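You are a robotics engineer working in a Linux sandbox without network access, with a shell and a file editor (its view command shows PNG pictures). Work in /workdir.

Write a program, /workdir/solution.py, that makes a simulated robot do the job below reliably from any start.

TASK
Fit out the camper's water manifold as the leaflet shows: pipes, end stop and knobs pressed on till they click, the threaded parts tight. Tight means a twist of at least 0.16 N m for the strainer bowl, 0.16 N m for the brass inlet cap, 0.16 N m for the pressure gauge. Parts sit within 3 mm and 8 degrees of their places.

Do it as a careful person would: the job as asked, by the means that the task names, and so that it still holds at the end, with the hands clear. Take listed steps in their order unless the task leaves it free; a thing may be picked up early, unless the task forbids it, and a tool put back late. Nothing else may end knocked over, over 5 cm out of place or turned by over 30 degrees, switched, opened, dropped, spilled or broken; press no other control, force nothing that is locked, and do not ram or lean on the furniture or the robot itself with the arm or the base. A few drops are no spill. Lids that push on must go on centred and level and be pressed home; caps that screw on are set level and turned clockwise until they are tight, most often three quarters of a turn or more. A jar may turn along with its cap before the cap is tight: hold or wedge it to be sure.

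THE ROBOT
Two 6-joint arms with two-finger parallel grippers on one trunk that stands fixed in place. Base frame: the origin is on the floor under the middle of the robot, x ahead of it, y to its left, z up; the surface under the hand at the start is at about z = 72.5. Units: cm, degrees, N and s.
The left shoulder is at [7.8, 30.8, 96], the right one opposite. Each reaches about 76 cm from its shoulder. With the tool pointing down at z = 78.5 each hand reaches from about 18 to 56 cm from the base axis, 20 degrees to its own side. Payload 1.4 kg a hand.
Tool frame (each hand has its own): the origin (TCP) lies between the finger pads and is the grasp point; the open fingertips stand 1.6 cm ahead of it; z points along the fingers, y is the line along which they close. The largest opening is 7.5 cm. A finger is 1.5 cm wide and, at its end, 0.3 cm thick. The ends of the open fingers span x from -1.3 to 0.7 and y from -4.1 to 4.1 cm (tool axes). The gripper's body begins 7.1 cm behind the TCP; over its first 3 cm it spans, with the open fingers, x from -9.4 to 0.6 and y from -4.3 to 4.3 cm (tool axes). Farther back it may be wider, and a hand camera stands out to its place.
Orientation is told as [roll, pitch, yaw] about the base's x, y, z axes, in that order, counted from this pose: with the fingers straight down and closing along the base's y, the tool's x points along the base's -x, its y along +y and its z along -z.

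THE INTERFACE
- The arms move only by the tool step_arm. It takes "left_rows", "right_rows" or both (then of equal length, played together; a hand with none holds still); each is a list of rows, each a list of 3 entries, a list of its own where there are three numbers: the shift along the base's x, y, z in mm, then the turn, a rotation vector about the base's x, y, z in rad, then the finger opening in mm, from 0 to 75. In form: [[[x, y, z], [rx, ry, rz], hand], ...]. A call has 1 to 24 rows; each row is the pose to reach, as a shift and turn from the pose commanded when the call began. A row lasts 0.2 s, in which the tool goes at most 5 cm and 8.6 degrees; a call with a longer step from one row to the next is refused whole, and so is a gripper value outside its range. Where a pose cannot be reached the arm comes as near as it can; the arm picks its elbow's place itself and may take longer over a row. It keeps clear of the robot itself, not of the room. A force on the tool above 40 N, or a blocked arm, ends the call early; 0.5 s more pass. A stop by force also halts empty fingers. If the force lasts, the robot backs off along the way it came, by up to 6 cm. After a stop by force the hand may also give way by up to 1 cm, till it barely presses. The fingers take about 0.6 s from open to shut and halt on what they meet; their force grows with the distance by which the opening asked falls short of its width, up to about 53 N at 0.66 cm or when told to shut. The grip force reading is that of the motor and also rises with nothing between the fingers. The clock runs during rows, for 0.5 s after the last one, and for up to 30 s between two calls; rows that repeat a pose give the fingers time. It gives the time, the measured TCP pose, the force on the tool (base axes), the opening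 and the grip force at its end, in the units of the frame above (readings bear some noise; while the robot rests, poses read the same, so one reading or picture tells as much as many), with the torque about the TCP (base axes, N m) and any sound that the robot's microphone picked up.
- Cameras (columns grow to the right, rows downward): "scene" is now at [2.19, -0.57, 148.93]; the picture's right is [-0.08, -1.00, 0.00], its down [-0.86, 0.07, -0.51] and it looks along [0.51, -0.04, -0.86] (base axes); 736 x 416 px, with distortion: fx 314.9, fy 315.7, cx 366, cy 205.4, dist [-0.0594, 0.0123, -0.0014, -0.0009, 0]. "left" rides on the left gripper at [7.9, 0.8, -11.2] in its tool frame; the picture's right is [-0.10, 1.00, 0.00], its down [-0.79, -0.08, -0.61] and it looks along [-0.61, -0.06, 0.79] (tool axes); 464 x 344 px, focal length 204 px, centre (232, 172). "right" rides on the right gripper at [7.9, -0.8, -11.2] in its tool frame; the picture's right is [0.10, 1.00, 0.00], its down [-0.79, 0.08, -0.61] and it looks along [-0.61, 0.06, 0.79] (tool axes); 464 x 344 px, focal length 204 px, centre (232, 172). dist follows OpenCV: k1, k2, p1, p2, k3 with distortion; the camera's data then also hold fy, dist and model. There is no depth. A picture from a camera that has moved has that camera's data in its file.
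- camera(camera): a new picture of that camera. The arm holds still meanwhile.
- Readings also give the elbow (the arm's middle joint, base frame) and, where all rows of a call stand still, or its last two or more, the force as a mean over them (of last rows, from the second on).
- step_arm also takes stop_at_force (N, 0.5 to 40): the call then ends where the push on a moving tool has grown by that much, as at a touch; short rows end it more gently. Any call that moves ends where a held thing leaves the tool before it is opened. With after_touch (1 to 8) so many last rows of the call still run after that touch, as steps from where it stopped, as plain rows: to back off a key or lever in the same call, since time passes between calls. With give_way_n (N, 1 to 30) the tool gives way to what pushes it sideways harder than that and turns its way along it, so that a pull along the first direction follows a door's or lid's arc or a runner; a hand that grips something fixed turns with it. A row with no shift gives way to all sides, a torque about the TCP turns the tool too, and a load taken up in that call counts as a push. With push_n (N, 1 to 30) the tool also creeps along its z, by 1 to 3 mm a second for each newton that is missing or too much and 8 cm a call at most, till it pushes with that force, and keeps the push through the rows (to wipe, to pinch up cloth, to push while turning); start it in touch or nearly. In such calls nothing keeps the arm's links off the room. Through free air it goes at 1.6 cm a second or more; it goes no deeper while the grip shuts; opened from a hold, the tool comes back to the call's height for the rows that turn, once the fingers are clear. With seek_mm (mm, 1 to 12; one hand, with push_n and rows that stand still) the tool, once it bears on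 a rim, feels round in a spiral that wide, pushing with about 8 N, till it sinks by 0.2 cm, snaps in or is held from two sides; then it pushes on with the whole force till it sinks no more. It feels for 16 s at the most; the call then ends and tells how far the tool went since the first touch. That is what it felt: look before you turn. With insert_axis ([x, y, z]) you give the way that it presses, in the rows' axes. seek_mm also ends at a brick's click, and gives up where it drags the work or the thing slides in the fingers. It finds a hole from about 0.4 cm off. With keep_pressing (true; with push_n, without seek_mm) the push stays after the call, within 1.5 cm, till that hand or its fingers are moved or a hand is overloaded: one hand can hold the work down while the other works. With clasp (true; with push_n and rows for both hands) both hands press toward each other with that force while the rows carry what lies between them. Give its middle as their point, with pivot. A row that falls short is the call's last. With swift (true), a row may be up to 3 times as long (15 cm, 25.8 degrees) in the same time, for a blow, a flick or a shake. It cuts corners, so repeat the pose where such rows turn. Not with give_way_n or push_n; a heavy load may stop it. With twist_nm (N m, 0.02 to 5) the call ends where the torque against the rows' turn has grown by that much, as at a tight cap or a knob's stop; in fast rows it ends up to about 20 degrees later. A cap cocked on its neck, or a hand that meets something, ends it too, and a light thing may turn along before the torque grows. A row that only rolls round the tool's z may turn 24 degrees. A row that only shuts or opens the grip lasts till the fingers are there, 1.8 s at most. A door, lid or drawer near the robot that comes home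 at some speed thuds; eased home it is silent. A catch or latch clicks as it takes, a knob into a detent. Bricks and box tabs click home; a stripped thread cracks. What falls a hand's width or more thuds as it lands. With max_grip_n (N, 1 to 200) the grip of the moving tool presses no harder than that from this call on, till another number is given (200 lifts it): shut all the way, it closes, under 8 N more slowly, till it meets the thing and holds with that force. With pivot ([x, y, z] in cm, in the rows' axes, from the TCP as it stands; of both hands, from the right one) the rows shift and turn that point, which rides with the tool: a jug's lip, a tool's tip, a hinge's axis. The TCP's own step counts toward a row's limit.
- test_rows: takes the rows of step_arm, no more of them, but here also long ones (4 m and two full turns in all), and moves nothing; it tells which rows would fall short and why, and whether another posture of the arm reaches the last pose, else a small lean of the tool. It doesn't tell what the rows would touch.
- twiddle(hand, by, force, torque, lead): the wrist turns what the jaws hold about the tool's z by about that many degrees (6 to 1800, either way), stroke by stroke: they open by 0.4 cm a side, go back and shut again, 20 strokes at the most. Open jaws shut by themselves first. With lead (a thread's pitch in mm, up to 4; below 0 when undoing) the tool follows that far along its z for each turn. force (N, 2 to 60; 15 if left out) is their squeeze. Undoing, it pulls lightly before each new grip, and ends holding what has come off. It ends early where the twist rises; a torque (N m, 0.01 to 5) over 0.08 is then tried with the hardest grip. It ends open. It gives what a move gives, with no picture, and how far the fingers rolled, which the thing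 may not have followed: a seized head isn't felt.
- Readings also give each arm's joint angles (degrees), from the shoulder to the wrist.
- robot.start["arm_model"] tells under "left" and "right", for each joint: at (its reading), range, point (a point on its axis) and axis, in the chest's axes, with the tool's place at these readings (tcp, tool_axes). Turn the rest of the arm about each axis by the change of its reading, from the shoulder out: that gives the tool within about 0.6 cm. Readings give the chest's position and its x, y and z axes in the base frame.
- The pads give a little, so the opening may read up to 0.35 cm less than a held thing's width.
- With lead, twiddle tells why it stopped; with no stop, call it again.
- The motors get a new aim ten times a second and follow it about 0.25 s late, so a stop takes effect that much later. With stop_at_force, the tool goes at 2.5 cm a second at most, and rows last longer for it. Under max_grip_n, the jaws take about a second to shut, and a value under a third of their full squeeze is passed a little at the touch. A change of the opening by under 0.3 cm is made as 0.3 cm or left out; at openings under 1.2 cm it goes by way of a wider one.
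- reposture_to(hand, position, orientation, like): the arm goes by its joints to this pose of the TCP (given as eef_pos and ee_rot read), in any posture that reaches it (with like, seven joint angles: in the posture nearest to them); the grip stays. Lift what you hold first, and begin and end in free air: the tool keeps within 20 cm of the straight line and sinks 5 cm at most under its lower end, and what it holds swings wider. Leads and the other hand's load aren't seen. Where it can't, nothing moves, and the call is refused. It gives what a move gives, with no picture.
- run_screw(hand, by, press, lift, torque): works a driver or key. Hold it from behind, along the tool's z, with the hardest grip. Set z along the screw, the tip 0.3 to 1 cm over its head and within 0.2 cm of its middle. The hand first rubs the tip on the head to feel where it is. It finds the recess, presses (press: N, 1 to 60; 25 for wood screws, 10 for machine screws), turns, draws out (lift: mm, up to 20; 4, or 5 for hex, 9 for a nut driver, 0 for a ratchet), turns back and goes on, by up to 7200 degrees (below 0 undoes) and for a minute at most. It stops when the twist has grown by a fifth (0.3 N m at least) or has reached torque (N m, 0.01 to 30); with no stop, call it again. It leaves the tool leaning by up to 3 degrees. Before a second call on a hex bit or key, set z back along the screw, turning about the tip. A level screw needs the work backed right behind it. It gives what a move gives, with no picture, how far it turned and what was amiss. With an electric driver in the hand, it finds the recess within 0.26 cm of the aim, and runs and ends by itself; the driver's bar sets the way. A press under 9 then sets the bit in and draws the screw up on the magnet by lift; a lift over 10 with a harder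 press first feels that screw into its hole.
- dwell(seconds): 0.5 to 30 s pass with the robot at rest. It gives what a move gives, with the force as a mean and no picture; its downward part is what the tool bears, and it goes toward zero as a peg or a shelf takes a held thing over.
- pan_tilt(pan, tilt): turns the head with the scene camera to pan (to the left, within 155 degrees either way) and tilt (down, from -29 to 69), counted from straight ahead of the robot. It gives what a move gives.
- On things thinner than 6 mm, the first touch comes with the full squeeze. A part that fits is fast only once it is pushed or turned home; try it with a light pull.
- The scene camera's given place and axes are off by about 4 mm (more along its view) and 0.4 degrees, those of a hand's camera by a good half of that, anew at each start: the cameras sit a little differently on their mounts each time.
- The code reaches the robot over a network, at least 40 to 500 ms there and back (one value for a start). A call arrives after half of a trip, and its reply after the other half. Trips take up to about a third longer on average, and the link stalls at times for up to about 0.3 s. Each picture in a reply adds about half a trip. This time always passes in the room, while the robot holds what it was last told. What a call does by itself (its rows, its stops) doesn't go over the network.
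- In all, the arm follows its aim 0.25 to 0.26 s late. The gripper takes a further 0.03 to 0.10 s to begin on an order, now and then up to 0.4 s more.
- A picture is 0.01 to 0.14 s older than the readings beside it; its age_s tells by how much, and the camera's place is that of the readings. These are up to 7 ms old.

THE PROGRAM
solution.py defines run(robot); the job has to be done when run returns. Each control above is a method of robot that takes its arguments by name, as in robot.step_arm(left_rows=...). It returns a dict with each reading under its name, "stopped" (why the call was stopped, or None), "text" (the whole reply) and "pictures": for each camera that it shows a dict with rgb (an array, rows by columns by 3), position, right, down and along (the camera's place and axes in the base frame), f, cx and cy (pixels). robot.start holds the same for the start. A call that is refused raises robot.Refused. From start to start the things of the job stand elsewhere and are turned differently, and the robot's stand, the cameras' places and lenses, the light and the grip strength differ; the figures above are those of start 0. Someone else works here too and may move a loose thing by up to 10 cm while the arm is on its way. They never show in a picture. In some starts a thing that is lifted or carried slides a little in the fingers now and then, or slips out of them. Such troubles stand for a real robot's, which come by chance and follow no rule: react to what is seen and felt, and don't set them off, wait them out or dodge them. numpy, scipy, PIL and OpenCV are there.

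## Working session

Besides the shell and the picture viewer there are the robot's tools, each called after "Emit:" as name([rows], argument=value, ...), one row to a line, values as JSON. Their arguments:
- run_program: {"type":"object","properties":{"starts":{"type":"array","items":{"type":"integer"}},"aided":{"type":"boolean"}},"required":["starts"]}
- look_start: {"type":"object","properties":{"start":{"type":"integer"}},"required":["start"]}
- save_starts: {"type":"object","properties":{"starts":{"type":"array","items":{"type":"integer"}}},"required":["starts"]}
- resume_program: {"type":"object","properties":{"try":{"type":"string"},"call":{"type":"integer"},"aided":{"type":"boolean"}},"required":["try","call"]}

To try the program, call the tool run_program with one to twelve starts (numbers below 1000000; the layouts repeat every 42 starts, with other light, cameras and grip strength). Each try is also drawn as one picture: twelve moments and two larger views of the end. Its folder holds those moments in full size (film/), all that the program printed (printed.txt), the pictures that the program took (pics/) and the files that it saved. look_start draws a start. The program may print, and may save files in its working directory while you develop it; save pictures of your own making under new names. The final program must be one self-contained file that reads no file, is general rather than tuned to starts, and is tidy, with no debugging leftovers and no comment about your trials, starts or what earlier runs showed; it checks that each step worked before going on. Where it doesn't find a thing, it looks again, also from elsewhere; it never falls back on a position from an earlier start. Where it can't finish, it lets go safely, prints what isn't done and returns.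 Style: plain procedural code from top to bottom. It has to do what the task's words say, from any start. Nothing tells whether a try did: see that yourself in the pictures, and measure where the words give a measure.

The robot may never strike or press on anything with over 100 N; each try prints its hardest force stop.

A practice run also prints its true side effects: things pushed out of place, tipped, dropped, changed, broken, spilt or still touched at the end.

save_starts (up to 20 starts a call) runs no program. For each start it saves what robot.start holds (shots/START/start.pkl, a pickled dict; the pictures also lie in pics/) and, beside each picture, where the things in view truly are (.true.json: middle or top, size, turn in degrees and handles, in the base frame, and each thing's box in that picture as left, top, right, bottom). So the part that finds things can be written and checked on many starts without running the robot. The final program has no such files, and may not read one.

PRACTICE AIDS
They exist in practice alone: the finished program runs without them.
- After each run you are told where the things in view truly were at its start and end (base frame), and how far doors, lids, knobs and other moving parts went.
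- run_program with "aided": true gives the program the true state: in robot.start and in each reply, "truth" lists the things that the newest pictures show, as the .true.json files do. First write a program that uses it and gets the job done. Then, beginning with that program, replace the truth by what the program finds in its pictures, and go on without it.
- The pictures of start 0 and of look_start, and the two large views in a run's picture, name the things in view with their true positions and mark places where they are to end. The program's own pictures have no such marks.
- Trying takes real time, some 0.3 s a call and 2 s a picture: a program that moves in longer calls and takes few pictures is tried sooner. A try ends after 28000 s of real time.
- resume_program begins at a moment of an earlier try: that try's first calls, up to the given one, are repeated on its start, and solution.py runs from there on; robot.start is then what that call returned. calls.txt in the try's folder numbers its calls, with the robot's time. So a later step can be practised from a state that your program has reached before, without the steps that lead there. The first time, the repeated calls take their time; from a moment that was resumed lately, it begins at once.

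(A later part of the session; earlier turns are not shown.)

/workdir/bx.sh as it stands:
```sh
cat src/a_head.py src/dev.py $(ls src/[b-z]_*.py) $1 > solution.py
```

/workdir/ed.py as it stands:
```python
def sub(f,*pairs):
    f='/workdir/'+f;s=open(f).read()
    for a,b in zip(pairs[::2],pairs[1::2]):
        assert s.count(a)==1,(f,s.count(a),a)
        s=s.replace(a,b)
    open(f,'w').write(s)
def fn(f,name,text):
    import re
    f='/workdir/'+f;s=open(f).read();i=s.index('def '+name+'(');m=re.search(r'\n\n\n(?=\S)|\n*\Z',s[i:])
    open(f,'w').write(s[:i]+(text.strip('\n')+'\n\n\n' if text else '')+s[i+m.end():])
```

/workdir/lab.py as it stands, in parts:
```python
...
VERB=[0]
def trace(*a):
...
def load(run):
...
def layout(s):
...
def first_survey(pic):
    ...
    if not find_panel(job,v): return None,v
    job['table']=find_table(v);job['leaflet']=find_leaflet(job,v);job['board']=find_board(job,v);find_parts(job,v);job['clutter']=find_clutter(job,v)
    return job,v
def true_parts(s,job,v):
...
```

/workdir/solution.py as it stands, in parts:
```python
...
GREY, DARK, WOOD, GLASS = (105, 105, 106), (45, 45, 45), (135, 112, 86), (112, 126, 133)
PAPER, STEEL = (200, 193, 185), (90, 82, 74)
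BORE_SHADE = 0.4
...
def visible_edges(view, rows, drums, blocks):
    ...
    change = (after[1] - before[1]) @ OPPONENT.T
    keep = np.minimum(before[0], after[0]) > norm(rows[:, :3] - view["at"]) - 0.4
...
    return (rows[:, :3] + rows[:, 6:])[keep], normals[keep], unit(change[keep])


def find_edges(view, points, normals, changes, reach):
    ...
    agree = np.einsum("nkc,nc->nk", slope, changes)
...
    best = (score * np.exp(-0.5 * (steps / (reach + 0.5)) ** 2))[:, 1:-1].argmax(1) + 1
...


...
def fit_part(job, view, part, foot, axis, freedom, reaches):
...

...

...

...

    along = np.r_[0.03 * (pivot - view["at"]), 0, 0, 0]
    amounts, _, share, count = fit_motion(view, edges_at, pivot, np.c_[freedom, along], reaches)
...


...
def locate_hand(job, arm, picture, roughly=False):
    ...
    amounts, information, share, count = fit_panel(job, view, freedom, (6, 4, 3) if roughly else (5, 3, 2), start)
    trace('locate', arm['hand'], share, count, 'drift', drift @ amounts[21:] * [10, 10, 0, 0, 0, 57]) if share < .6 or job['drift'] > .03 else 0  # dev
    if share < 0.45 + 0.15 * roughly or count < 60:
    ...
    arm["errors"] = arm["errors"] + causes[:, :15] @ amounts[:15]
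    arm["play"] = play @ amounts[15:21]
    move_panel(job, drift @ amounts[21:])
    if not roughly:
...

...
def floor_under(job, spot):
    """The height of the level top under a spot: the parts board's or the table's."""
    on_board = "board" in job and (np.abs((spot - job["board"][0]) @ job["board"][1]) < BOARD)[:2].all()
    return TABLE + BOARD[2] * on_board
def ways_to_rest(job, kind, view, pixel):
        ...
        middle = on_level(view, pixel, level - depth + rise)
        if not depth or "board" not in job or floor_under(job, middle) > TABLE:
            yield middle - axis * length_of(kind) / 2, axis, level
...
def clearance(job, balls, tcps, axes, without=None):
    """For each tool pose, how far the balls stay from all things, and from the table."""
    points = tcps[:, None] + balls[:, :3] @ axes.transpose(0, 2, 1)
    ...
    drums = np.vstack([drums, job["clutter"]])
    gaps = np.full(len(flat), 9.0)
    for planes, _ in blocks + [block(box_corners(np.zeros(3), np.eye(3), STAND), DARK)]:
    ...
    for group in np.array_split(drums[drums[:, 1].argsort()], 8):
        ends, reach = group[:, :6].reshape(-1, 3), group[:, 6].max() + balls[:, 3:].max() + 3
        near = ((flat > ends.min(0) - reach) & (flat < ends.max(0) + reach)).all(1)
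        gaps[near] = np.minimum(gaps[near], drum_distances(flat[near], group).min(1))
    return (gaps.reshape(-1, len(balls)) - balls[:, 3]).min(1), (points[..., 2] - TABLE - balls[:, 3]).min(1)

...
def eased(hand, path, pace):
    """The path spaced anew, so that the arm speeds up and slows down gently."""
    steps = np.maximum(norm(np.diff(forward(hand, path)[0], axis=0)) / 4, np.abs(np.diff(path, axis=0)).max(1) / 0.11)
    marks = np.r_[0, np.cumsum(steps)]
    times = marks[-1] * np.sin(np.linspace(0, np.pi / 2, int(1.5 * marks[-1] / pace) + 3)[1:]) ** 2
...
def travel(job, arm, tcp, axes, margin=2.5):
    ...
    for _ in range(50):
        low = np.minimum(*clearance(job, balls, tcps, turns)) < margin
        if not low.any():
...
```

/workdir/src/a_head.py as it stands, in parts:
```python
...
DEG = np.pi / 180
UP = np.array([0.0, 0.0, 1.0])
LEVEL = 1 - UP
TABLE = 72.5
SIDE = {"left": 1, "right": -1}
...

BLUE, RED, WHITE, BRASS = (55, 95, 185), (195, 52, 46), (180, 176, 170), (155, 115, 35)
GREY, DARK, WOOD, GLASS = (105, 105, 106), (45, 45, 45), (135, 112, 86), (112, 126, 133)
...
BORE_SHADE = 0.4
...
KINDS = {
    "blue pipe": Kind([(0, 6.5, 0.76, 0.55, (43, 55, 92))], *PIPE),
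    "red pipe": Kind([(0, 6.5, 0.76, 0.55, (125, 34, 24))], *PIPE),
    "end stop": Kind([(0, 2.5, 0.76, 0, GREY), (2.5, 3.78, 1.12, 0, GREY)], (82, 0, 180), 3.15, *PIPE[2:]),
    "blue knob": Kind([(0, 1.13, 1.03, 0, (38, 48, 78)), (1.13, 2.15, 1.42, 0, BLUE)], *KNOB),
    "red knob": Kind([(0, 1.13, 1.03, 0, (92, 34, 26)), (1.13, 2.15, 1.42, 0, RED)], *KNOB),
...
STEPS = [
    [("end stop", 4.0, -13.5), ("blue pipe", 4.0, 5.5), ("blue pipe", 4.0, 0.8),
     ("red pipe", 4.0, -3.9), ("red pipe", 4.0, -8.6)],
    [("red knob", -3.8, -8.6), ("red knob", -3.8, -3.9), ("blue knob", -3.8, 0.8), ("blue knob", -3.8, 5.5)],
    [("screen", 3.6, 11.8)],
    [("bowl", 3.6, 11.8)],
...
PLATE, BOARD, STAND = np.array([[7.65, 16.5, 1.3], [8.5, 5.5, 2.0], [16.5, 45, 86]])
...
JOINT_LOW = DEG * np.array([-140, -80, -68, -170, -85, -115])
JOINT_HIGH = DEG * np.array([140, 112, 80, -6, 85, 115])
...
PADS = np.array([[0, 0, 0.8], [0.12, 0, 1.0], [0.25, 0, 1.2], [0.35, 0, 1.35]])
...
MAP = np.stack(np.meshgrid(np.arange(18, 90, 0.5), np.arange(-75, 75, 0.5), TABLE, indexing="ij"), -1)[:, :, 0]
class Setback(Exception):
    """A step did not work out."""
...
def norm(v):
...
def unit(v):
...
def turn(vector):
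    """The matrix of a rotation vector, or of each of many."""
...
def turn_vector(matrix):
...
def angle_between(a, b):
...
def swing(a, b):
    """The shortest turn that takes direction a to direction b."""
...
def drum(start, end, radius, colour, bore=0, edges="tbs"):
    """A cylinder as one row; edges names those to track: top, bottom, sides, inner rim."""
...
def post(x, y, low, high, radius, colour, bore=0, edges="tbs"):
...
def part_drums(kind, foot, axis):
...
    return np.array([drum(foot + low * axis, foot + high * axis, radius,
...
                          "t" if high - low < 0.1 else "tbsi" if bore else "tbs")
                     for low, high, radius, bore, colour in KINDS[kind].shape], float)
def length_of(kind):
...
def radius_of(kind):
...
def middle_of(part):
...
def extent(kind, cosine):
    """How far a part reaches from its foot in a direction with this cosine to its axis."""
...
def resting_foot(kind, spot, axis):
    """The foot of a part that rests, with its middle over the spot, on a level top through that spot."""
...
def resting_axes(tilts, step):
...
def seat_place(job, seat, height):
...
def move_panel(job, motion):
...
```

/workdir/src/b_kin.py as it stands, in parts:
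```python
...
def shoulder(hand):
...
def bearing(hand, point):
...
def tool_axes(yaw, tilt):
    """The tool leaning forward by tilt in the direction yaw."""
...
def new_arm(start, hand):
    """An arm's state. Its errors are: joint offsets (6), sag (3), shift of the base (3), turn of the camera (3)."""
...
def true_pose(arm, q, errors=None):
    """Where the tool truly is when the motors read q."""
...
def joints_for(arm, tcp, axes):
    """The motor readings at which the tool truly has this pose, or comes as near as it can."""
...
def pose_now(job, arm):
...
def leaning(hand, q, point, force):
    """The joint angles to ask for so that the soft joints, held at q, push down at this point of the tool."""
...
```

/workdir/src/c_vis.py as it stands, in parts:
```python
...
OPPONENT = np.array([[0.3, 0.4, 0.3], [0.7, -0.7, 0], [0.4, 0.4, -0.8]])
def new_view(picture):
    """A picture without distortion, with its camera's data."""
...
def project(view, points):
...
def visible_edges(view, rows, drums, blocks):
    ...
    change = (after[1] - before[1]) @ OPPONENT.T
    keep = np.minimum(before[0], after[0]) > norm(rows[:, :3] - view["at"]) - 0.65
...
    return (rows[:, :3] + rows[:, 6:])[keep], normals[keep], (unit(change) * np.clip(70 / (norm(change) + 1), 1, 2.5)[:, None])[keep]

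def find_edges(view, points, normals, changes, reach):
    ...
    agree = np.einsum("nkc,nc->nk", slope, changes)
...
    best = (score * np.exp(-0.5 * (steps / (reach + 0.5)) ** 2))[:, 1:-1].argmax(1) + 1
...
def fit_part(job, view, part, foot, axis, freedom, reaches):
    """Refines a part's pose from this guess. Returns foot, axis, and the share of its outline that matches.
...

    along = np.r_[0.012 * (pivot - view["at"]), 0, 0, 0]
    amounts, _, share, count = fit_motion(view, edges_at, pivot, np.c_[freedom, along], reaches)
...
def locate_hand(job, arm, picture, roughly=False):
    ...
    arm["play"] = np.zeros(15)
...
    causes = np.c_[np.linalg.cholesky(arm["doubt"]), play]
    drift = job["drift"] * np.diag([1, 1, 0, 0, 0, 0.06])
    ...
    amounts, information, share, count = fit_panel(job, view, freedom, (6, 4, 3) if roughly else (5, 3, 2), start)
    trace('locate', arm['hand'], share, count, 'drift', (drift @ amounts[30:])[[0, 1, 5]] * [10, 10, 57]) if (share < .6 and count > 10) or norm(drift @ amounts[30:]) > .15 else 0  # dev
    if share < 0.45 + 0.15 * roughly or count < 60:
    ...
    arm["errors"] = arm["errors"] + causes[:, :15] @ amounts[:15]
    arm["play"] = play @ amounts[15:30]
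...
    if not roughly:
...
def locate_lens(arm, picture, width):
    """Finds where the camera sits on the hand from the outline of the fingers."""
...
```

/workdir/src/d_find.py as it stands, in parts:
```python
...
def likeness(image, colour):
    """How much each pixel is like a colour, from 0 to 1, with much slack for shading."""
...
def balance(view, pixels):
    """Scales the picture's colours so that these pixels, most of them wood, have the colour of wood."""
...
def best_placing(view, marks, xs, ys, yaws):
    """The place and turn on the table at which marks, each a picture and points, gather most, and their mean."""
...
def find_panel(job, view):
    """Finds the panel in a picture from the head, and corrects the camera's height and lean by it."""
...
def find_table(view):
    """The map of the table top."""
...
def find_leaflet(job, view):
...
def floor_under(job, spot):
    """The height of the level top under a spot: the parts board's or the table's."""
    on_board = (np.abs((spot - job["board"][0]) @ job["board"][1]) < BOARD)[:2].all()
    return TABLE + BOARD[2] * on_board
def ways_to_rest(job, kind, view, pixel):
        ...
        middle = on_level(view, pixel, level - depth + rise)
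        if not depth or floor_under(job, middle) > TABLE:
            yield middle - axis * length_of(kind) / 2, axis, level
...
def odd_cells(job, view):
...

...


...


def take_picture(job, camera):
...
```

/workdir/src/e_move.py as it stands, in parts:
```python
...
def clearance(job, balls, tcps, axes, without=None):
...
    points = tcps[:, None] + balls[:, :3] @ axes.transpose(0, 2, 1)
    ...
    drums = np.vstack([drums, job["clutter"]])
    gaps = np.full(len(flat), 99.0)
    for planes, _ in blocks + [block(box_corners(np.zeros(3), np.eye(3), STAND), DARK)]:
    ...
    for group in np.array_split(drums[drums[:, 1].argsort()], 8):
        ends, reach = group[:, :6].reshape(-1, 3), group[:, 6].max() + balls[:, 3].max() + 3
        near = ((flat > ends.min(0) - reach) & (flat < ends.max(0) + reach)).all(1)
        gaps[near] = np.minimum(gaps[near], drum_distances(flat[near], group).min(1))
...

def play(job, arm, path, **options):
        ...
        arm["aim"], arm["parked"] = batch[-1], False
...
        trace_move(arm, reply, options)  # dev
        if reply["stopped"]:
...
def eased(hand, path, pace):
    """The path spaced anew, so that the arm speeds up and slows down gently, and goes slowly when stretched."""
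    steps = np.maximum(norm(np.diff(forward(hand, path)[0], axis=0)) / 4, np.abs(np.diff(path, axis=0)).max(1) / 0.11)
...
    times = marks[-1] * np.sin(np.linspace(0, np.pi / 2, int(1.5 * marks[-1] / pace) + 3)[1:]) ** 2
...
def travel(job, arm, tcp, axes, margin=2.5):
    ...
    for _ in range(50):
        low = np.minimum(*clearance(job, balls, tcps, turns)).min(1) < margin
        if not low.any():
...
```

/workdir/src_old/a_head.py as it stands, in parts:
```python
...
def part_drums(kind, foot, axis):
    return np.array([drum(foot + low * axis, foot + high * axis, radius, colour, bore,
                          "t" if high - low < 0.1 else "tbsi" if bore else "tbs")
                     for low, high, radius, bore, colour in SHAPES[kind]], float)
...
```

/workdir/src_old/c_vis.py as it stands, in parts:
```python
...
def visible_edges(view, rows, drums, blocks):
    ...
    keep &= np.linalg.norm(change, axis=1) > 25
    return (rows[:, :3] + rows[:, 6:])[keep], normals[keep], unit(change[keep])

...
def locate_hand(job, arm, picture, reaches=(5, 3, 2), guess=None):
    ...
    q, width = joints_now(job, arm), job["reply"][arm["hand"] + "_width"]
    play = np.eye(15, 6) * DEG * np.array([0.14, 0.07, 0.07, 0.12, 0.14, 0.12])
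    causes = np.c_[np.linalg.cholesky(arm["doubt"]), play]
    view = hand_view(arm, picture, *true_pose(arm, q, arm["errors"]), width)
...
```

```bash
cd /workdir && cat > src/f_plan.py <<'EOF'
# ---------------------------------------------------------------- choosing grips

def grips_of(kind):
    """Ways to hold a part, as rows of its foot and axis in the tool's axes, and a cost."""
    rows = []
    for lean in DEG * np.arange(0, 360, 4):
        axis = -np.array([np.sin(lean), 0, np.cos(lean)])
        rows += [[*(pad - KINDS[kind].grip * axis), *axis, cost] for pad, cost in zip(PADS, (0, 0.3, 0.9, 2))]
    if length_of(kind) < 5:  # end to end, good only for moving it on the table
        for axis in unit(np.array([[x, y, z] for x in (-0.3, 0, 0.3) for y in (-1, 1) for z in (-0.3, 0, 0.3)])):
            rows += [[*(pad - length_of(kind) / 2 * axis), *axis, cost + 40 * (1 - abs(axis[1]))]
                     for pad, cost in zip(PADS[1:3], (3, 3.6))]
    return np.array(rows)


def span_of(kind, grips):
    """The width that a part takes up between the fingers."""
    return 2 * np.max([sign * grips[..., 1] + extent(kind, sign * grips[..., 4]) for sign in (-1, 1)], axis=0)


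def opening_for(kind, grips):
    return np.minimum(np.round(2 * span_of(kind, grips) + 3.2) / 2, 7.5)


def frame_on(axis, side):
    """Axes whose z is the given one, and whose y is as near to side as can be."""
    across = unit(np.cross(side + np.array([1e-5, 1e-4, 0]), axis))
    return np.stack([across, np.cross(axis, across), axis], -1)


def stances(job, arm, part, foot, axis, grips, step=4, slant=0.45):
    """The tool poses that hold a part at foot and axis, for each grip and each turn about that axis, with costs.

    The cost is infinite where the arm can't get there, the open hand meets something or the jaws slant too much.
    """
    spins = frame_on(axis, np.cross(UP, axis)) @ turn(np.outer(DEG * np.arange(0, 360, step), UP))
    axes = spins @ frame_on(grips[:, 3:6], np.eye(3)[1]).mT[:, None]
    tcps = foot - (axes @ grips[:, None, :3, None])[..., 0]
    costs, openings = np.full(tcps.shape[:2], np.inf), opening_for(part["kind"], grips)
    which = (np.abs(axes[..., 2, 1]) < slant) & (axes[..., 2, 2] < -0.3)
    if which.any():
        q = joints_for(arm, tcps[which], axes[which])
        room = np.minimum(q - JOINT_LOW, JOINT_HIGH - q).min(1) / DEG
        costs[which] = np.where(room > 6, np.maximum(2 - room / 10, 0) ** 2, np.inf) + q[:, 4:] ** 2 @ [0.6, 0.25]
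        costs[which] += 0.1 * norm(q - arm["aim"])
    costs += 12 * axes[..., 2, 1] ** 2 + 1.5 * (axes[..., 2, 0] + 0.25) ** 2
    for opening in np.unique(openings):
        which = np.isfinite(costs) & (openings == opening)[:, None]
        if which.any():
            balls = hand_balls(arm["hand"], opening)
            gaps, heights = clearance(job, balls, tcps[which], axes[which], part)
            gap = np.minimum(gaps, heights * np.where(balls[:, 3] < 1, 2, 1)).min(1)
            costs[which] += np.where(gap > 0.08, 5 * np.maximum(1.1 - gap, 0) ** 2, np.inf)
    return costs, tcps, axes


def seat_stances(job, arm, part, seat, grips):
    """The stances at a seat: an upright tool presses best, and a thread needs room for a first turn."""
    kind = KINDS[part["kind"]]
    costs, tcps, axes = stances(job, arm, part, seat_place(job, seat, kind.home), UP, grips)
    costs[np.abs(grips[:, 4]) > 0.2] = np.inf
    if kind.joint == "thread":
        costs = np.maximum(costs, np.roll(costs, 5, axis=1))
    return costs + (14 if kind.joint == "click" else 6) * (1 + axes[..., 2, 2]), tcps, axes


def best_stance(costs, tcps, axes):
    best = np.unravel_index(costs.argmin(), costs.shape)
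    return costs[best], tcps[best], axes[best]


def resting_places(job, part):
    """Poses on free spots of the table in which a part can be set down: foot, axis and a cost."""
    places = MAP[::2, ::2].reshape(-1, 3)
    free = clearance(job, np.array([[0, 0, 1.0, 4.0]]), places, np.tile(np.eye(3), (len(places), 1, 1)), part)[0][:, 0]
    free = np.minimum(free + 4, ndimage.distance_transform_edt(np.pad(job["table"], 1))[1:-1:2, 1:-1:2].ravel() / 2 - 2)
    worth = np.minimum(free, 7) - 0.04 * norm(places - [42, 0, TABLE]) - 9 * (places[:, 0] > job["origin"][0] + 3)
    kind, found = part["kind"], []
    tilts = [tilt for tilt in KINDS[kind].tilts if tilt < 180 and (tilt or not kind.endswith("pipe"))]
    for _ in range(8):
        best = np.where(free > radius_of(kind) + 2, worth, -99).argmax()
        if worth[best] > -5:
            worth[norm(places - places[best]) < 8] = -99
            for axis in resting_axes(tilts, 30):
                tippy = KINDS[kind].shape[0][2] < 0.8 if axis[2] > 0.9 else abs(axis[2]) < 0.1
                found.append((resting_foot(kind, places[best], axis), axis, 0.5 * max(7 - free[best], 0) + 3 * tippy))
    return found


def plan(job, parts, seat, aside=False):
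    """Chooses a part, an arm and a grip, and where to set the part down if that grip won't take it to the seat."""
    arms, grips = list(job["arms"].values()), grips_of(seat[0])
    at_seat = np.array([seat_stances(job, arm, parts[0], seat, grips)[0].min(1) for arm in arms])
    poses = [(part, part["foot"], part["axis"]) for part in parts]
    poses += [(part, foot + axis * length_of(seat[0]), -axis) for part, foot, axis in poses
              if len(KINDS[seat[0]].shape) == 1 and axis[2] < 0.5]
    at_rest = grips[:, 6] + [[stances(job, arm, *pose, grips)[0].min(1) for arm in arms] for pose in poses]
    choice = np.minimum(at_rest + at_seat, at_rest + at_seat.min() + REGRIP + 2).min((1, 2)).argmin()
    part, part["foot"], part["axis"] = poses[choice]
    at_rest, onward, places = at_rest[choice], (at_seat + (np.inf if aside else 0))[None], [None]
    if np.isfinite(at_rest.min()) and (at_rest + onward).min() > at_rest.min() + at_seat.min() + REGRIP + 1:
        places += resting_places(job, part)
        there = np.array([[stances(job, arm, part, foot, axis, grips, 15, 0.17)[0].min(1) + cost / 2 for arm in arms]
                          for foot, axis, cost in places[1:]]).reshape(-1, *at_seat.shape)
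        by_table = there + np.inf
        for _ in range(4):
            in_hand = np.minimum(at_seat, by_table.min(0, initial=np.inf)) + grips[:, 6]
            by_table = there + REGRIP + (there + in_hand).min((1, 2), keepdims=True)
        onward = np.concatenate([onward, by_table])
    total = at_rest + onward
    if np.isinf(total.min()):
        raise Setback(f"no grip takes the {seat[0]} from where it lies to its seat")
    place, hand, grip = np.unravel_index(total.argmin(), total.shape)
    trace('PLAN', seat, arms[hand]['hand'], 'phi', round(np.arctan2(-grips[grip, 3], -grips[grip, 5]) / DEG), 'y', grips[grip, 4], 'pad', grips[grip, 6], 'pick', at_rest[hand, grip], 'total', total.min(), 'from', part['foot'][:2], 'to', places[place] and places[place][:2])  # dev
    return part, arms[hand], grips[grip], places[place]


def plan_strokes(job, part, seat):
    """The arm and grip that can turn a seated part farthest in one stroke, and that stroke's tool axes."""
    grips = grips_of(part["kind"])
    grips, best = grips[grips[:, 5] < -0.55], (0, None, None, None)
    for arm in job["arms"].values():
        costs, _, axes = stances(job, arm, part, seat_place(job, seat, KINDS[part["kind"]].home), UP, grips)
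        costs, axes = np.roll(costs, 45, axis=1), np.roll(axes, 45, axis=1)
        for count in range(5, 41, 2):
            worst = ndimage.maximum_filter1d(np.minimum(costs, 1e6), count, axis=1) + grips[:, 6:]
            worth = count * np.exp(-0.13 * worst - 1.5 * (1 + grips[:, 5:6]) - 0.2 * arm["parked"])
            grip, middle = np.unravel_index(worth.argmax(), worth.shape)
            if worth.max() > best[0]:
                stroke = axes[grip].take(middle + count // 2 - np.arange(count), axis=0, mode="wrap")
                best = worth.max(), arm, grips[grip], stroke
    if not best[0]:
        raise Setback(f"there is no room to turn the {part['kind']}")
    trace('STROKES', best[1]['hand'], 'phi', round(np.arctan2(-best[2][3], -best[2][5]) / DEG), 'pad', best[2][6], 'arc', 4 * len(best[3]) - 4, best[0])  # dev
    return best[1:]


EOF
cat > src/g_skill.py <<'EOF'
# ---------------------------------------------------------------- getting to know the table and the arms

def survey(job):
    """Finds the panel and the loose parts afresh, with the head turned other ways while something is missing."""
    for arm in job["arms"].values():
        park(job, arm)
    job["parts"] = [part for part in job["parts"] if part["state"] == "seated"]
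    for pan, tilt in ((0, 58), (20, 54), (-22, 54), (0, 46)):
        job["robot"].pan_tilt(pan=pan, tilt=tilt)
        view = new_view(take_picture(job, "scene"))
        balance(view, project(view, MAP[36:100:4, 70:230:4]))
        if find_panel(job, view):
            if "table" not in job:
                job["table"] = find_table(view)
            job["leaflet"], job["board"] = find_leaflet(job, view), find_board(job, view)
            find_parts(job, view)
            job["clutter"] = find_clutter(job, view)
            trace('SURVEY', missing_kinds(job), len(job['clutter']), job['board'][0])  # dev
            if not missing_kinds(job):
                break
    if "table" not in job:
        raise Setback("the manifold panel is nowhere to be seen")


def take_turn(job, arm):
    """Clears the table for one arm."""
    for other in job["arms"].values():
        if other is not arm:
            park(job, other)


def calibrate(job, arm):
    """Looks at the panel from several postures to learn how far the arm's readings are off."""
    take_turn(job, arm)
    hand, good = arm["hand"], 0
    distance, way = norm((job["origin"] - shoulder(hand)) * LEVEL), bearing(hand, job["origin"])
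    for aside, reach, height, tilt, yaw in ((0, 42, 20, 15, 0), (22, 37, 15, 8, -25), (-6, 54, 14, 32, 30),
                                            (0, 36, 22, 10, 15), (8, 48, 17, 25, -15)):
        spot = shoulder(hand) + turn(UP * (way + SIDE[hand] * aside * DEG))[:, 0] * min(reach, distance - 4)
        travel(job, arm, LEVEL * spot + UP * (TABLE + height), tool_axes(way + SIDE[hand] * yaw * DEG, tilt * DEG), 6)
        if arm["lens"] is arm["given lens"]:
            locate_lens(arm, take_picture(job, hand), job["reply"][hand + "_width"])
        good += look(job, arm)["anchored"]
        if good == 3:
            arm["known"] = True
            trace('CALIB', hand, arm['errors'][:9] / DEG, arm['errors'][9:12])  # dev
            return
    raise Setback(f"the {hand} hand's camera does not find the panel")


def search_by_hand(job, kind):
    """Looks over the table with the hands' cameras for a part that the head doesn't see."""
    for hand, arm in job["arms"].items():
        for yaw, reach, tilt in ((-35, 50, 22), (-10, 50, 22), (15, 50, 22), (0, 27, 0), (-45, 32, 0)):
            take_turn(job, arm)
            spot = shoulder(hand) + turn(UP * SIDE[hand] * yaw * DEG) @ [reach, 0, -4]
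            travel(job, arm, spot, tool_axes(SIDE[hand] * yaw * DEG, tilt * DEG), 4)
            find_parts(job, look(job, arm))
            if loose_parts(job, kind):
                return
    raise Setback(f"the {kind} is nowhere to be seen")


# ---------------------------------------------------------------- picking up and setting down

def loose_parts(job, kind=None):
    return [part for part in job["parts"] if part["state"] == "loose" and kind in (None, part["kind"])]


def way_out(axes):
    """The steepest way up along which the jaws slide past what lies between them."""
    return unit(UP - axes[2, 1] * axes[:, 1])


def rise(job, arm, height):
    tcp, axes = true_pose(arm, arm["aim"])
    follow(job, arm, shaken(way_to(arm, tcp + height * way_out(axes), axes, 0.35), 1.2))


def sight_neighbours(job, view, part):
    """Refines the places of the loose parts round a part, which the hand has to keep clear of."""
    for other in loose_parts(job):
        if other is not part and norm(other["foot"] - part["foot"]) < 12:
            foot, _, share = fit_part(job, view, other, other["foot"], other["axis"], 0.4 * np.eye(6, 2), (6, 3, 2))
            if share > 0.7:
                other["foot"] = foot


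def approach(job, arm, part, grip):
    """Hovers over a part and looks at it. Returns the tool's axes for the grip, or None if it no longer suits."""
    take_turn(job, arm)
    arm["opening"] = float(opening_for(part["kind"], grip))
    planned, tcp, axes = best_stance(*stances(job, arm, part, part["foot"], part["axis"], grip[None]))
    for _ in range(3):
        settle(job, arm, *travel(job, arm, tcp + 3.5 * way_out(axes), axes), 0.4)
        view = look(job, arm)
        sight_part(job, view, part)
        sight_neighbours(job, view, part)
        cost, new_tcp, new_axes = best_stance(*stances(job, arm, part, part["foot"], part["axis"], grip[None]))
        if cost > planned + 1.5:
            return None
        if norm(new_tcp - tcp) < 1.2 and norm(turn_vector(new_axes @ axes.T)) < 15 * DEG:
            return new_axes
        tcp, axes = new_tcp, new_axes
    return None


def grasp(job, arm, kind, grip, force=200):
    """Shuts the fingers and checks that they met the part."""
    width = set_fingers(job, arm, 0, force)
    trace('grasp', width, span_of(kind, grip))  # dev
    if not -0.65 - abs(grip[4]) < width - span_of(kind, grip) < 0.3:
        set_fingers(job, arm, width + 1.5)
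        raise Setback(f"the fingers did not get hold of the {kind}")


def pick_up(job, arm, part, grip, axes):
    follow(job, arm, way_to(arm, part["foot"] - axes @ grip[:3] + 3.5 * way_out(axes), axes))
    for _ in range(3):
        settle(job, arm, part["foot"] - axes @ grip[:3], axes, 0.17)
        view = look(job, arm)
        freedom = np.diag([0.25, 0.25, 0.12, 0.02, 0.02, 0.05])
        part["foot"], part["axis"], share = fit_part(job, view, part, part["foot"], part["axis"], freedom, (6, 3, 2))
        tcp, now = view["tool"]
        foot, axis = now.T @ (part["foot"] - tcp), now.T @ part["axis"]
        tr(job, 'low', part, part['foot'], part['axis'], share, 'off', foot - grip[:3])  # dev
        if share < 0.3:
            raise Setback(f"the {part['kind']} is not between the fingers")
        if norm(foot - grip[:3]) < 0.33:
            break
    grasp(job, arm, part["kind"], grip)
    if abs(grip[4]) < 0.1:
        foot[1] = axis[1] = 0
    part["gripped"] = part["in hand"] = foot, unit(axis)
    part["state"], arm["held"] = "held", part
    rise(job, arm, 3)


def still_holds(job, arm):
    return job["reply"][arm["hand"] + "_width"] > 0.8


def sight_load(job, arm):
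    """Finds how the held part sits between the fingers, where it may have slid or turned."""
    part, view = arm["held"], look(job, arm)
    (tcp, axes), (foot, axis) = view["tool"], part["gripped"]
    freedom = np.kron(np.eye(2), axes) @ np.diag([0.25, 0.1, 0.25, 0.02, 0.1, 0.02])
    fits = [fit_part(job, view, part, tcp + axes @ foot, axes @ axis, freedom, (6, 3, 2))]
    if fits[0][2] < 0.6:
        for slide, angle in [(slide, angle) for slide in (-1.2, -0.6, 0, 0.6) for angle in (-0.6, -0.3, 0, 0.3, 0.6)]:
            turned = axes @ turn([0, angle, 0])
            guess = tcp + axes @ PADS[0] + turned @ (foot - PADS[0]) + slide * UP
            *pose, share = fit_part(job, view, part, guess, turned @ axis, 1.5 * freedom, (7, 4, 3, 2))
            fits.append((*pose, share - 0.12))
    best = max(fits, key=lambda fit: fit[2])
    tr(job, 'load', part, *best, 'slid', 10 * (axes.T @ (best[0] - tcp) - foot), 'MULTI' if best is not fits[0] else '')  # dev
    if best[2] < 0.25 or not still_holds(job, arm):
        raise Setback(f"the {part['kind']} is no longer in the hand as it was gripped")
    part["in hand"] = axes.T @ (best[0] - tcp), axes.T @ best[1]
    if norm(part["in hand"][0] - foot) > 0.3:
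        part["gripped"] = part["in hand"]


def grip_now(arm):
    return np.r_[(*arm["held"]["in hand"], 0)]


def holding_at(arm, foot, axes, axis=UP):
    """The tool pose, with axes near those given, that has the held part at foot and axis."""
    own_foot, own_axis = arm["held"]["in hand"]
    axes = swing(axes @ own_axis, axis) @ axes
    return foot - axes @ own_foot, axes


def load_pose(job, arm):
    tcp, axes = pose_now(job, arm)
    return tcp + axes @ arm["held"]["in hand"][0], axes @ arm["held"]["in hand"][1]


def let_go(job, arm):
    """Opens the fingers, notes where the part stays, and lifts the hand off it."""
    part = arm["held"]
    part["foot"], part["axis"] = load_pose(job, arm)
    part["state"], arm["held"] = "loose", None
    if "seat" in part:
        part.update(state="seated", foot=seat_place(job, part["seat"], KINDS[part["kind"]].home), axis=UP)
    set_fingers(job, arm, job["reply"][arm["hand"] + "_width"] + 1.7)
    rise(job, arm, 3.5)


def set_down(job, arm, foot, axis):
    part = arm["held"]
    axes = best_stance(*stances(job, arm, part, foot, axis, part["grip"][None], 15, 0.17))[2]
    settle(job, arm, *travel(job, arm, *holding_at(arm, foot + UP, axes, axis)), 0.4)
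    sight_load(job, arm)
    tcp, axes = holding_at(arm, foot, axes, axis)
    heights = clearance(job, hand_balls(arm["hand"], 4), tcp[None], axes[None])[1]
    settle(job, arm, tcp - UP * min(heights.min(), 0.12), axes, tries=1)
    let_go(job, arm)


def fetch(job, seat, aside=None):
    """Gets a part for the seat into a hand with a grip that suits the seat, or only moves the given part aside."""
    for _ in range(8):
        if not loose_parts(job, seat[0]):
            search_by_hand(job, seat[0])
        part, arm, grip, place = plan(job, [aside] if aside else loose_parts(job, seat[0]), seat, bool(aside))
        axes = approach(job, arm, part, grip)
        if axes is not None:
            part["grip"] = grip
            pick_up(job, arm, part, grip, axes)
            if place:
                set_down(job, arm, *place[:2])
            if aside or not place:
                return arm
    raise Setback(f"the {seat[0]} would not come to lie so that it can be fitted")


# ---------------------------------------------------------------- fitting the parts

def pressing(arm, foot, axes, force):
    """The joint angles to ask for so that the held part, upright at foot, bears down with this force."""
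    return leaning(arm["hand"], joints_for(arm, *holding_at(arm, foot, axes)), arm["held"]["in hand"][0], force)


def hover(job, arm, seat):
    """Brings the held part to just over its seat, and returns the tool's axes there."""
    part = arm["held"]
    rim = KINDS[part["kind"]].rim
    axes = best_stance(*seat_stances(job, arm, part, seat, part["grip"][None]))[2]
    settle(job, arm, *travel(job, arm, *holding_at(arm, seat_place(job, seat, rim + 1.5), axes)), 0.4)
    sight_load(job, arm)
    grip, planned = grip_now(arm), part["grip"]
    if norm(grip[:3] - planned[:3]) > 0.5 or angle_between(grip[3:6], planned[3:6]) > 6 * DEG:
        cost, _, axes = best_stance(*seat_stances(job, arm, part, seat, grip[None]))
        if np.isinf(cost):
            raise Setback(f"the {part['kind']} sits in the fingers so that it can't be fitted")
    top = KINDS["screen"].home + length_of("screen") if part["kind"] == "bowl" else rim
    settle(job, arm, *holding_at(arm, seat_place(job, seat, top + 0.7), axes))
    sight_load(job, arm)
    if top > rim:
        settle(job, arm, *holding_at(arm, seat_place(job, seat, top + 0.5), axes))
        comes_off(job, arm, seat, axes)
        sight_load(job, arm)
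    return axes


def comes_off(job, arm, seat, axes):
    """Moves the held part gently to a little over the seat's rim. Returns whether it has come free of the seat."""
    rim = KINDS[arm["held"]["kind"]].rim
    way = way_to(arm, *holding_at(arm, seat_place(job, seat, rim + 0.9), axes), 0.2)
    follow(job, arm, shaken(np.vstack([way, [way[-1]] * 6]), 1.7))
    trace('pull', load_pose(job, arm)[0] - seat_place(job, seat, rim))  # dev
    return load_pose(job, arm)[0][2] > TABLE + rim + 0.3


def enter(job, arm, seat, axes):
    """Lowers the held part onto the seat and feels round in a spiral till it sinks. Returns whether it did."""
    kind = KINDS[arm["held"]["kind"]]
    rim = wanted = seat_place(job, seat, kind.rim)
    heights = np.r_[[0.6] * 4, np.linspace(0.6, -0.15, 12), [-0.15] * 3]
    follow(job, arm, shaken([pressing(arm, rim + UP * height, axes, 0) for height in heights], 2))
    job["drift"], correction = 0.1, np.zeros(3)
    for count in range(14):
        foot = load_pose(job, arm)[0]
        if foot[2] < TABLE + kind.sunk:
            trace('entered', count, 10 * (foot - rim))  # dev
            return True
        correction += 0.7 * (wanted - foot) * LEVEL * bool(count)
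        wanted = rim + turn(UP * 1.3 * count)[:, 0] * 0.08 * max(count - 1, 0) ** 0.7
        aim = LEVEL * (wanted + correction) + UP * (min(foot[2], rim[2]) - 0.15)
        follow(job, arm, shaken([pressing(arm, aim, axes, 1)] * 8, 2))
    trace('NOT entered', 10 * (foot - rim))  # dev
    return False


def press(job, arm, seat, axes, most):
    """Presses the held part straight down, harder and harder till it clicks. Returns whether it did."""
    home, clicks = seat_place(job, seat, KINDS[arm["held"]["kind"]].home + 0.05), job["clicks"]
    for force in np.arange(2.5, most + 0.1, 2.5):
        ramp = np.linspace(pressing(arm, home, axes, force - 2.5), pressing(arm, home, axes, force), 6)
        if play(job, arm, shaken(ramp, 1.3))["stopped"] or job["clicks"] > clicks:
            break
    trace('pressed', force, job['clicks'] - clicks, 10 * (load_pose(job, arm)[0] - home), job['reply'][arm['hand'] + '_contact_force'])  # dev
    play(job, arm, np.linspace(arm["aim"], pressing(arm, home, axes, 0), 9)[1:])
    return job["clicks"] > clicks


def catch_thread(job, arm, seat, axes):
    """Gives the held part a first turn under a light push, and tries with a light pull whether it has caught."""
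    foot = seat_place(job, seat, KINDS[arm["held"]["kind"]].sunk - 0.1)
    turns = turn(np.outer(DEG * np.r_[0, 0, 0, 0:-21:-2.5], UP)) @ axes
    follow(job, arm, shaken([pressing(arm, foot, turned, 2.5) for turned in turns], 1.5))
    return not comes_off(job, arm, seat, turns[-1])


def sits_right(job, arm, part):
    """Looks whether a part that was let go stands upright on its seat."""
    freedom = np.diag([0.2, 0.2, 0.4, 0.05, 0.05, 0.05])
    foot, axis, share = fit_part(job, look(job, arm), part, part["foot"], UP, freedom, (6, 3, 2))
    tr(job, 'SITS', part, foot, axis, share, 10 * (foot - part['foot']))  # dev
    return share > 0.35 and norm(foot - part["foot"]) < 0.45 and axis[2] > np.cos(8 * DEG)


def set_on(job, arm, seat):
    """Puts the held part on its seat and lets go: pressed till it clicks, set down, or caught in its thread."""
    part, axes = arm["held"], hover(job, arm, seat)
    joint = KINDS[part["kind"]].joint
    for _ in range(4):
        if enter(job, arm, seat, axes) or joint == "thread":
            part["seat"] = seat
            if joint == "thread":
                stays = catch_thread(job, arm, seat, axes)
            else:
                stays = part["fast"] = press(job, arm, seat, axes, 37.5 if joint == "click" else 5) or joint == "loose"
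            if stays:
                let_go(job, arm)
                return part
            del part["seat"]
        comes_off(job, arm, seat, axes)
        sight_load(job, arm)
    raise Setback(f"the {part['kind']} would not go onto its seat")


def screw_tight(job, part):
    """Turns a part that has caught its thread clockwise, stroke by stroke, till two strokes running are stopped."""
    seat, kind = part["seat"], KINDS[part["kind"]]
    arm, grip, stroke = plan_strokes(job, part, seat)
    take_turn(job, arm)
    opening, stops = float(opening_for(part["kind"], grip)), 0

    def tcp_for(axes):
        height = max(kind.home + 0.6 - PITCH * part.get("turned", 0) / (2 * np.pi), kind.home)
        return seat_place(job, seat, height) - axes @ grip[:3]

    arm["opening"] = opening
    settle(job, arm, *travel(job, arm, tcp_for(stroke[0]) + 2 * UP, stroke[0], 1.5), 0.4)
    look(job, arm)
    for _ in range(90):
        settle(job, arm, tcp_for(stroke[0]), stroke[0], 0.2)
        if norm(look(job, arm)["tool"][0] - tcp_for(stroke[0])) > 0.25:
            settle(job, arm, tcp_for(stroke[0]), stroke[0], 0.2)
        grasp(job, arm, part["kind"], grip, 75 / radius_of(part["kind"]))
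        before = pose_now(job, arm)[1]
        stopped = play(job, arm, joints_for(arm, tcp_for(stroke), stroke), twist_nm=TWIST)["stopped"]
        turned = -turn_vector(pose_now(job, arm)[1] @ before.T)[2]
        part["turned"], job["drift"] = part.get("turned", 0) + turned, 0.15
        trace('stroke', round(turned / DEG), round(part['turned'] / DEG), bool(stopped), job['reply'][arm['hand'] + '_moment'][2], [(t['yaw'], t['foot_top_z'][0], t['centre'][:2]) for t in [truth_near(middle_of(part))] if t])  # dev
        set_fingers(job, arm, opening)
        stops = (stops if turned < 15 * DEG else 0) + 1 if stopped and "torque" in stopped else 0
        if stops >= (2 if part["turned"] > 900 * DEG else 4):
            rise(job, arm, 3.5)
            part["fast"] = sits_right(job, arm, part) or stops == 2
            return
        if part["turned"] > 2200 * DEG:
            break
        back = stroke[:max(int(turned / (4 * DEG)), 1)][::-2]
        follow(job, arm, shaken(joints_for(arm, tcp_for(back), back), 1.2))
    raise Setback(f"the {part['kind']} does not come tight")


EOF
cat > src/h_run.py <<'EOF'
# ---------------------------------------------------------------- the job

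def free_hands(job):
    """Sets down what a hand still holds, or leaves it on its seat, and forgets what has slipped out."""
    for arm in job["arms"].values():
        part = arm["held"]
        if part and not still_holds(job, arm):
            arm["held"], arm["opening"] = None, 3.0
        elif part and "seat" in part:
            let_go(job, arm)
        elif part:
            part["grip"] = grip_now(arm)
            places = resting_places(job, part)
            costs = [stances(job, arm, part, foot, axis, part["grip"][None], 15, 0.17)[0].min() + cost
                     for foot, axis, cost in places]
            set_down(job, arm, *places[np.argmin(costs)][:2])


def recover(job, setback):
    print(f"Starting over on a part, since {setback}.")
    trace('SETBACK', setback)  # dev
    free_hands(job)
    survey(job)


def part_on(job, seat):
    return next((part for part in job["parts"] if part.get("seat") == seat), None)


def is_done(job, seat):
    return bool(part_on(job, seat) and part_on(job, seat).get("fast"))


def clear_the_way(job):
    """Moves those parts into the open that would be out of reach behind the parts fitted before them."""
    fitted = []
    for step in STEPS:
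        for seat in {seat[0]: seat for seat in step}.values():
            for part in loose_parts(job, seat[0]) if fitted else ():
                now, later = [min(stances(state, arm, part, part["foot"], part["axis"], grips_of(seat[0]))[0].min()
                                  for arm in job["arms"].values())
                              for state in (job, dict(job, parts=job["parts"] + fitted))]
                if later > now + 3:
                    fetch(job, seat, aside=part)
        fitted += [{"kind": seat[0], "foot": seat_place(job, seat, KINDS[seat[0]].home), "axis": UP, "state": "seated"}
                   for seat in step]


def fit_out(job, seat):
    part = part_on(job, seat)
    if not part:
        arm = fetch(job, seat)
        part = set_on(job, arm, seat)
        if KINDS[seat[0]].joint != "thread":
            sits_right(job, arm, part)
    if KINDS[seat[0]].joint == "thread":
        screw_tight(job, part)


def run(robot):
    job = {"robot": robot, "reply": robot.start, "arms": {hand: new_arm(robot.start, hand) for hand in SIDE},
           "origin": TABLE * UP, "axes": np.eye(3), "drift": 0, "parts": [], "clutter": np.zeros((0, 15)), "clicks": 0}
    try:
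        survey(job)
        job["drift"] = 0
        for arm in job["arms"].values():
            calibrate(job, arm)
        clear_the_way(job)
        for step in STEPS:
            for seat in step * 3:
                try:
                    if not is_done(job, seat):
                        fit_out(job, seat)
                except Setback as setback:
                    recover(job, setback)
        for arm in job["arms"].values():
            park(job, arm)
    except Setback as setback:
        print(f"Giving up, since {setback}.")
    for seat in sum(STEPS, []):
        if not is_done(job, seat):
            print(f"Not done: the {seat[0]}.")
EOF
python - <<'EOF'
from ed import *
sub('src/a_head.py','SIDE = {"left": 1, "right": -1}\n','''SIDE = {"left": 1, "right": -1}
PITCH = 0.2  # of the threads
TWIST = 0.27  # N m with which they are tightened
REGRIP = 6  # what setting a part down costs in the choice of grips
''','''    return np.array([drum(foot + low * axis, foot + high * axis, radius, colour, bore,
''','''    """A part's drums. Upright steel mirrors the table; tipped over, it looks bright."""
    return np.array([drum(foot + low * axis, foot + high * axis, radius,
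                          SHINE if colour == STEEL and axis[2] < 0.4 else colour, bore,
''','PAPER, STEEL = (200, 193, 185), (90, 82, 74)','PAPER, STEEL, SHINE = (200, 193, 185), (90, 82, 74), (155, 155, 155)')
sub('src/c_vis.py','norm(rows[:, :3] - view["at"]) - 0.4','norm(rows[:, :3] - view["at"]) - 0.65','keep &= norm(change) > 25','keep &= norm(change) > 20',
'normals[keep], unit(change[keep])','normals[keep], (unit(change) * np.clip(70 / (norm(change) + 1), 1, 2.5)[:, None])[keep]',
'''    score = np.maximum(agree, 0) ** 2 / (norm(slope) + 1e-3)''','''    score = np.maximum(agree, 0) ** 2 / (norm(slope) * norm(changes)[:, None] + 1e-3)''',
'0.03 * (pivot','0.012 * (pivot',
'''    play = np.eye(15, 6) * DEG * np.array([0.14, 0.07, 0.07, 0.12, 0.14, 0.12])
''','''    play = np.diag(np.r_[DEG * np.array([0.14, 0.07, 0.07, 0.12, 0.14, 0.12]), 0, 0, 0, 0.04, 0.04, 0.02, 0, 0, 0])
''','amounts[15:21]','amounts[15:30]','move_panel(job, drift @ amounts[21:])','move_panel(job, drift @ amounts[30:])','drift @ amounts[21:] * [10, 10, 0, 0, 0, 57]) if share < .6 or job[\'drift\'] > .03','(drift @ amounts[30:])[[0, 1, 5]] * [10, 10, 57]) if (share < .6 and count > 10) or norm(drift @ amounts[30:]) > .15')
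sub('src/e_move.py','''    """For each tool pose, how far the balls stay from all things, and from the table."""''','''    """For each tool pose and ball, how far it stays from all things, and from the table."""''',
'return (gaps.reshape(-1, len(balls)) - balls[:, 3]).min(1), (points[..., 2] - TABLE - balls[:, 3]).min(1)','return gaps.reshape(-1, len(balls)) - balls[:, 3], points[..., 2] - TABLE - balls[:, 3]',
'np.full(len(flat), 9.0)','np.full(len(flat), 99.0)','balls[:, 3:].max() + 3','balls[:, 3].max() + 3',
'np.minimum(*clearance(job, balls, tcps, turns)) < margin','np.minimum(*clearance(job, balls, tcps, turns)).min(1) < margin',
'''        trace_move(''','''        job["clicks"] += any(sound in reply["text"].partition("heard")[2] for sound in ("snap", "click"))
        trace_move(''',
'''    marks = np.r_[0, np.cumsum(steps)]''','''    marks = np.r_[0, np.cumsum(steps * np.where(path[1:, 2] < -56 * DEG, 2.5, 1))]''','slows down gently.','slows down gently, and goes slowly when stretched.')
fn('src/d_find.py','find_board','''
def find_board(job, view):
    """The origin and axes of the parts board, whose wood is lighter and more yellow than the table's."""
    tones = np.log((np.maximum(view["image"], 0) + 15) / np.add(WOOD, 15)) @ OPPONENT.T
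    light = np.float32(np.clip(tones @ [2, 0, 4], 0, 1) * (likeness(view["image"], WOOD) > 0.05))
    rim = np.array([[x, y, 1] for x in np.linspace(-1, 1, 9) for y in np.linspace(-1, 1, 7) if 1 in (abs(x), abs(y))])
    origin, yaw = job["origin"], 0
    for spread, step in ((np.array([22, 50, 90 * DEG]), 1.3), (np.array([2, 2, 12 * DEG]), 0.2)):
        inward = np.array([1, 1, 0]) * max(step, 0.35)
        marks = [(light, rim * (BOARD - inward)), (1 - light, rim * (BOARD + inward))]
        ranges = [middle + np.arange(-half, half, size)
                  for middle, half, size in zip((*origin[:2], yaw), spread, (step, step, step / 8))]
        origin, axes, _ = best_placing(view, marks, *ranges)
        yaw = turn_vector(axes)[2]
    return origin, axes


def find_clutter(job, view):
    """Posts that stand for the larger unknown things on the table."""
    cells = ndimage.binary_opening(ndimage.binary_closing(odd_cells(job, view)), iterations=3)
    spots = np.unique(np.round(MAP[cells & (norm(MAP - job["origin"]) < 70)] / 4), axis=0) * 4
    return np.reshape([post(x, y, TABLE, TABLE + 8, 2.5, DARK) for x, y, _ in spots], (-1, 15))
''')
sub('src/d_find.py','if not depth or "board" not in job or floor_under','if not depth or floor_under','on_board = "board" in job and (','on_board = (')
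sub('lab.py','''find_parts(job,v);b=find_board(job)
    if b: job['board']=b''','''job['board']=find_board(job,v);find_parts(job,v);job['clutter']=find_clutter(job,v)''')
EOF
cat > t13.py <<'EOF'
from lab import *
J={}
for s in map(int,sys.argv[1:]):
    L=load(f'014_start{s}');e=[e for e in L.values() if e['cam']=='scene'][0];T=layout(s);VERB[0]=0
    job,v=first_survey(e['pic']);b=[(t['centre'][:2],t['yaw']) for t in T if t['name']=='parts board'];off=true_parts(s,job,v)[1]
    print(s,missing_kinds(job),len(job['clutter']),'board',b and ((job['board'][0]-off)[:2]-b[0][0],round((turn_vector(job['board'][1])[2]/DEG-b[0][1])%180-90)))
    start=pickle.load(open(f'shots/{s}/start.pkl','rb'));job['arms']={h:new_arm(start,h) for h in SIDE};out=[];t0=time.time()
    for seat in sum(STEPS,[]):
        try:
            part,arm,g,place=plan(job,loose_parts(job,seat[0]),seat);out.append(f"{seat[0].split()[-1][:3]}:{arm['hand'][0]}{np.arctan2(-g[3],-g[5])/DEG:.0f}"+('E' if g[4] else '')+('*' if place else ''))
        except Setback: out.append(seat[0]+':NONE');part=loose_parts(job,seat[0])[0]
        part.update(state='seated',foot=seat_place(job,seat,KINDS[seat[0]].home),axis=UP)
        if KINDS[seat[0]].joint=='thread':
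            arm,g,st=plan_strokes(job,part,seat);out.append(f"({arm['hand'][0]}{np.arctan2(-g[3],-g[5])/DEG:.0f} arc {4*len(st)-4})")
    print('  ',*out,f'{time.time()-t0:.0f}s')
EOF
export OMP_NUM_THREADS=1; (python t13.py 3 37 24 4 33 > tmp/o1 2>&1 & python t13.py 18 11 36 8 14 > tmp/o2 2>&1; wait); cat tmp/o1 tmp/o2
```

```text
3 [] 14 board (array([ 0. , -0.1]), 0)
   sto:l112* pip:r32 pip:r24 pip:r20 pip:r16 kno:l16 kno:l8 kno:l4 kno:l4 scr:l24 bow:l8 (l16 arc 152) gau:r8 (r4 arc 152) cap:l4 (l12 arc 152) 11s
37 [] 15 board (array([ 0.2, -0. ]), 1)
   sto:r90E* pip:r32 pip:r24 pip:r20 pip:r20 kno:r32 kno:l28 kno:r20 kno:l16 scr:l24 bow:l24 (l32 arc 96) gau:r0 (r4 arc 152) cap:l8 (l12 arc 152) 9s
24 [] 15 board (array([ 0.3, -0.1]), 1)
   end stop:NONE pip:r36 pip:r32 pip:r24 pip:r20 kno:l28 kno:l24 kno:l16 kno:l12 scr:l24 bow:l20 (l28 arc 120) gau:r32 (r4 arc 152) cap:l16 (l12 arc 152) 7s
4 [] 15 board (array([ 0.4, -0.2]), -1)
   end stop:NONE pip:l40 pip:r36 pip:r32 pip:r28 kno:r16 kno:l20 kno:l12 kno:l8 scr:l16 bow:l20 (l28 arc 136) gau:r8 (r8 arc 152) cap:l4 (l12 arc 152) 7s
33 [] 17 board (array([0.05, 0.1 ]), 0)
   sto:r120* pip:r36 pip:r32 pip:r24 pip:r20 kno:l28 kno:l24 kno:l16 kno:l12 scr:l20 bow:l20 (l28 arc 120) gau:r8 (r4 arc 152) cap:NONE (l12 arc 152) 8s
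18 [] 17 board (array([ 0.1, -0. ]), -1)
   sto:r-180E* pip:l24 pip:l32 pip:l36 pip:r36 kno:l12 kno:l8 kno:l8 kno:l12 scr:l12 bow:l16 (l16 arc 152) gau:r16 (r20 arc 152) cap:l4 (l12 arc 152) 9s
11 [] 14 board (array([0. , 0.1]), 0)
   end stop:NONE pip:l32 pip:l36 pip:r36 pip:r32 kno:l16 kno:l12 kno:l8 kno:l4 scr:l16 bow:l36 (l24 arc 144) gau:r28 (r8 arc 152) cap:l32 (l12 arc 152) 7s
36 [] 15 board (array([-0.1, -0.1]), 0)
   sto:r-45E* pip:r36 pip:r28 pip:r24 pip:r20 kno:l16 kno:l12 kno:l4 kno:l16 scr:l8 bow:l8 (l16 arc 152) gau:r8 (r4 arc 152) cap:r52 (l12 arc 152) 10s
8 [] 17 board (array([0. , 0.1]), -1)
   sto:r124* pip:r36 pip:r28 pip:r24 pip:r20 kno:l32 kno:l24 kno:l16 kno:l12 scr:l52 bow:l20 (l28 arc 120) gau:r36 (r4 arc 152) cap:l4 (l12 arc 152) 8s
14 [] 14 board []
   sto:r60 pip:l32 pip:l40 pip:r36 pip:r32 kno:l16 kno:l32 kno:l8 kno:l20 scr:l16 bow:l16 (l20 arc 152) gau:r28 (r8 arc 152) cap:l4 (l12 arc 152) 8s
```

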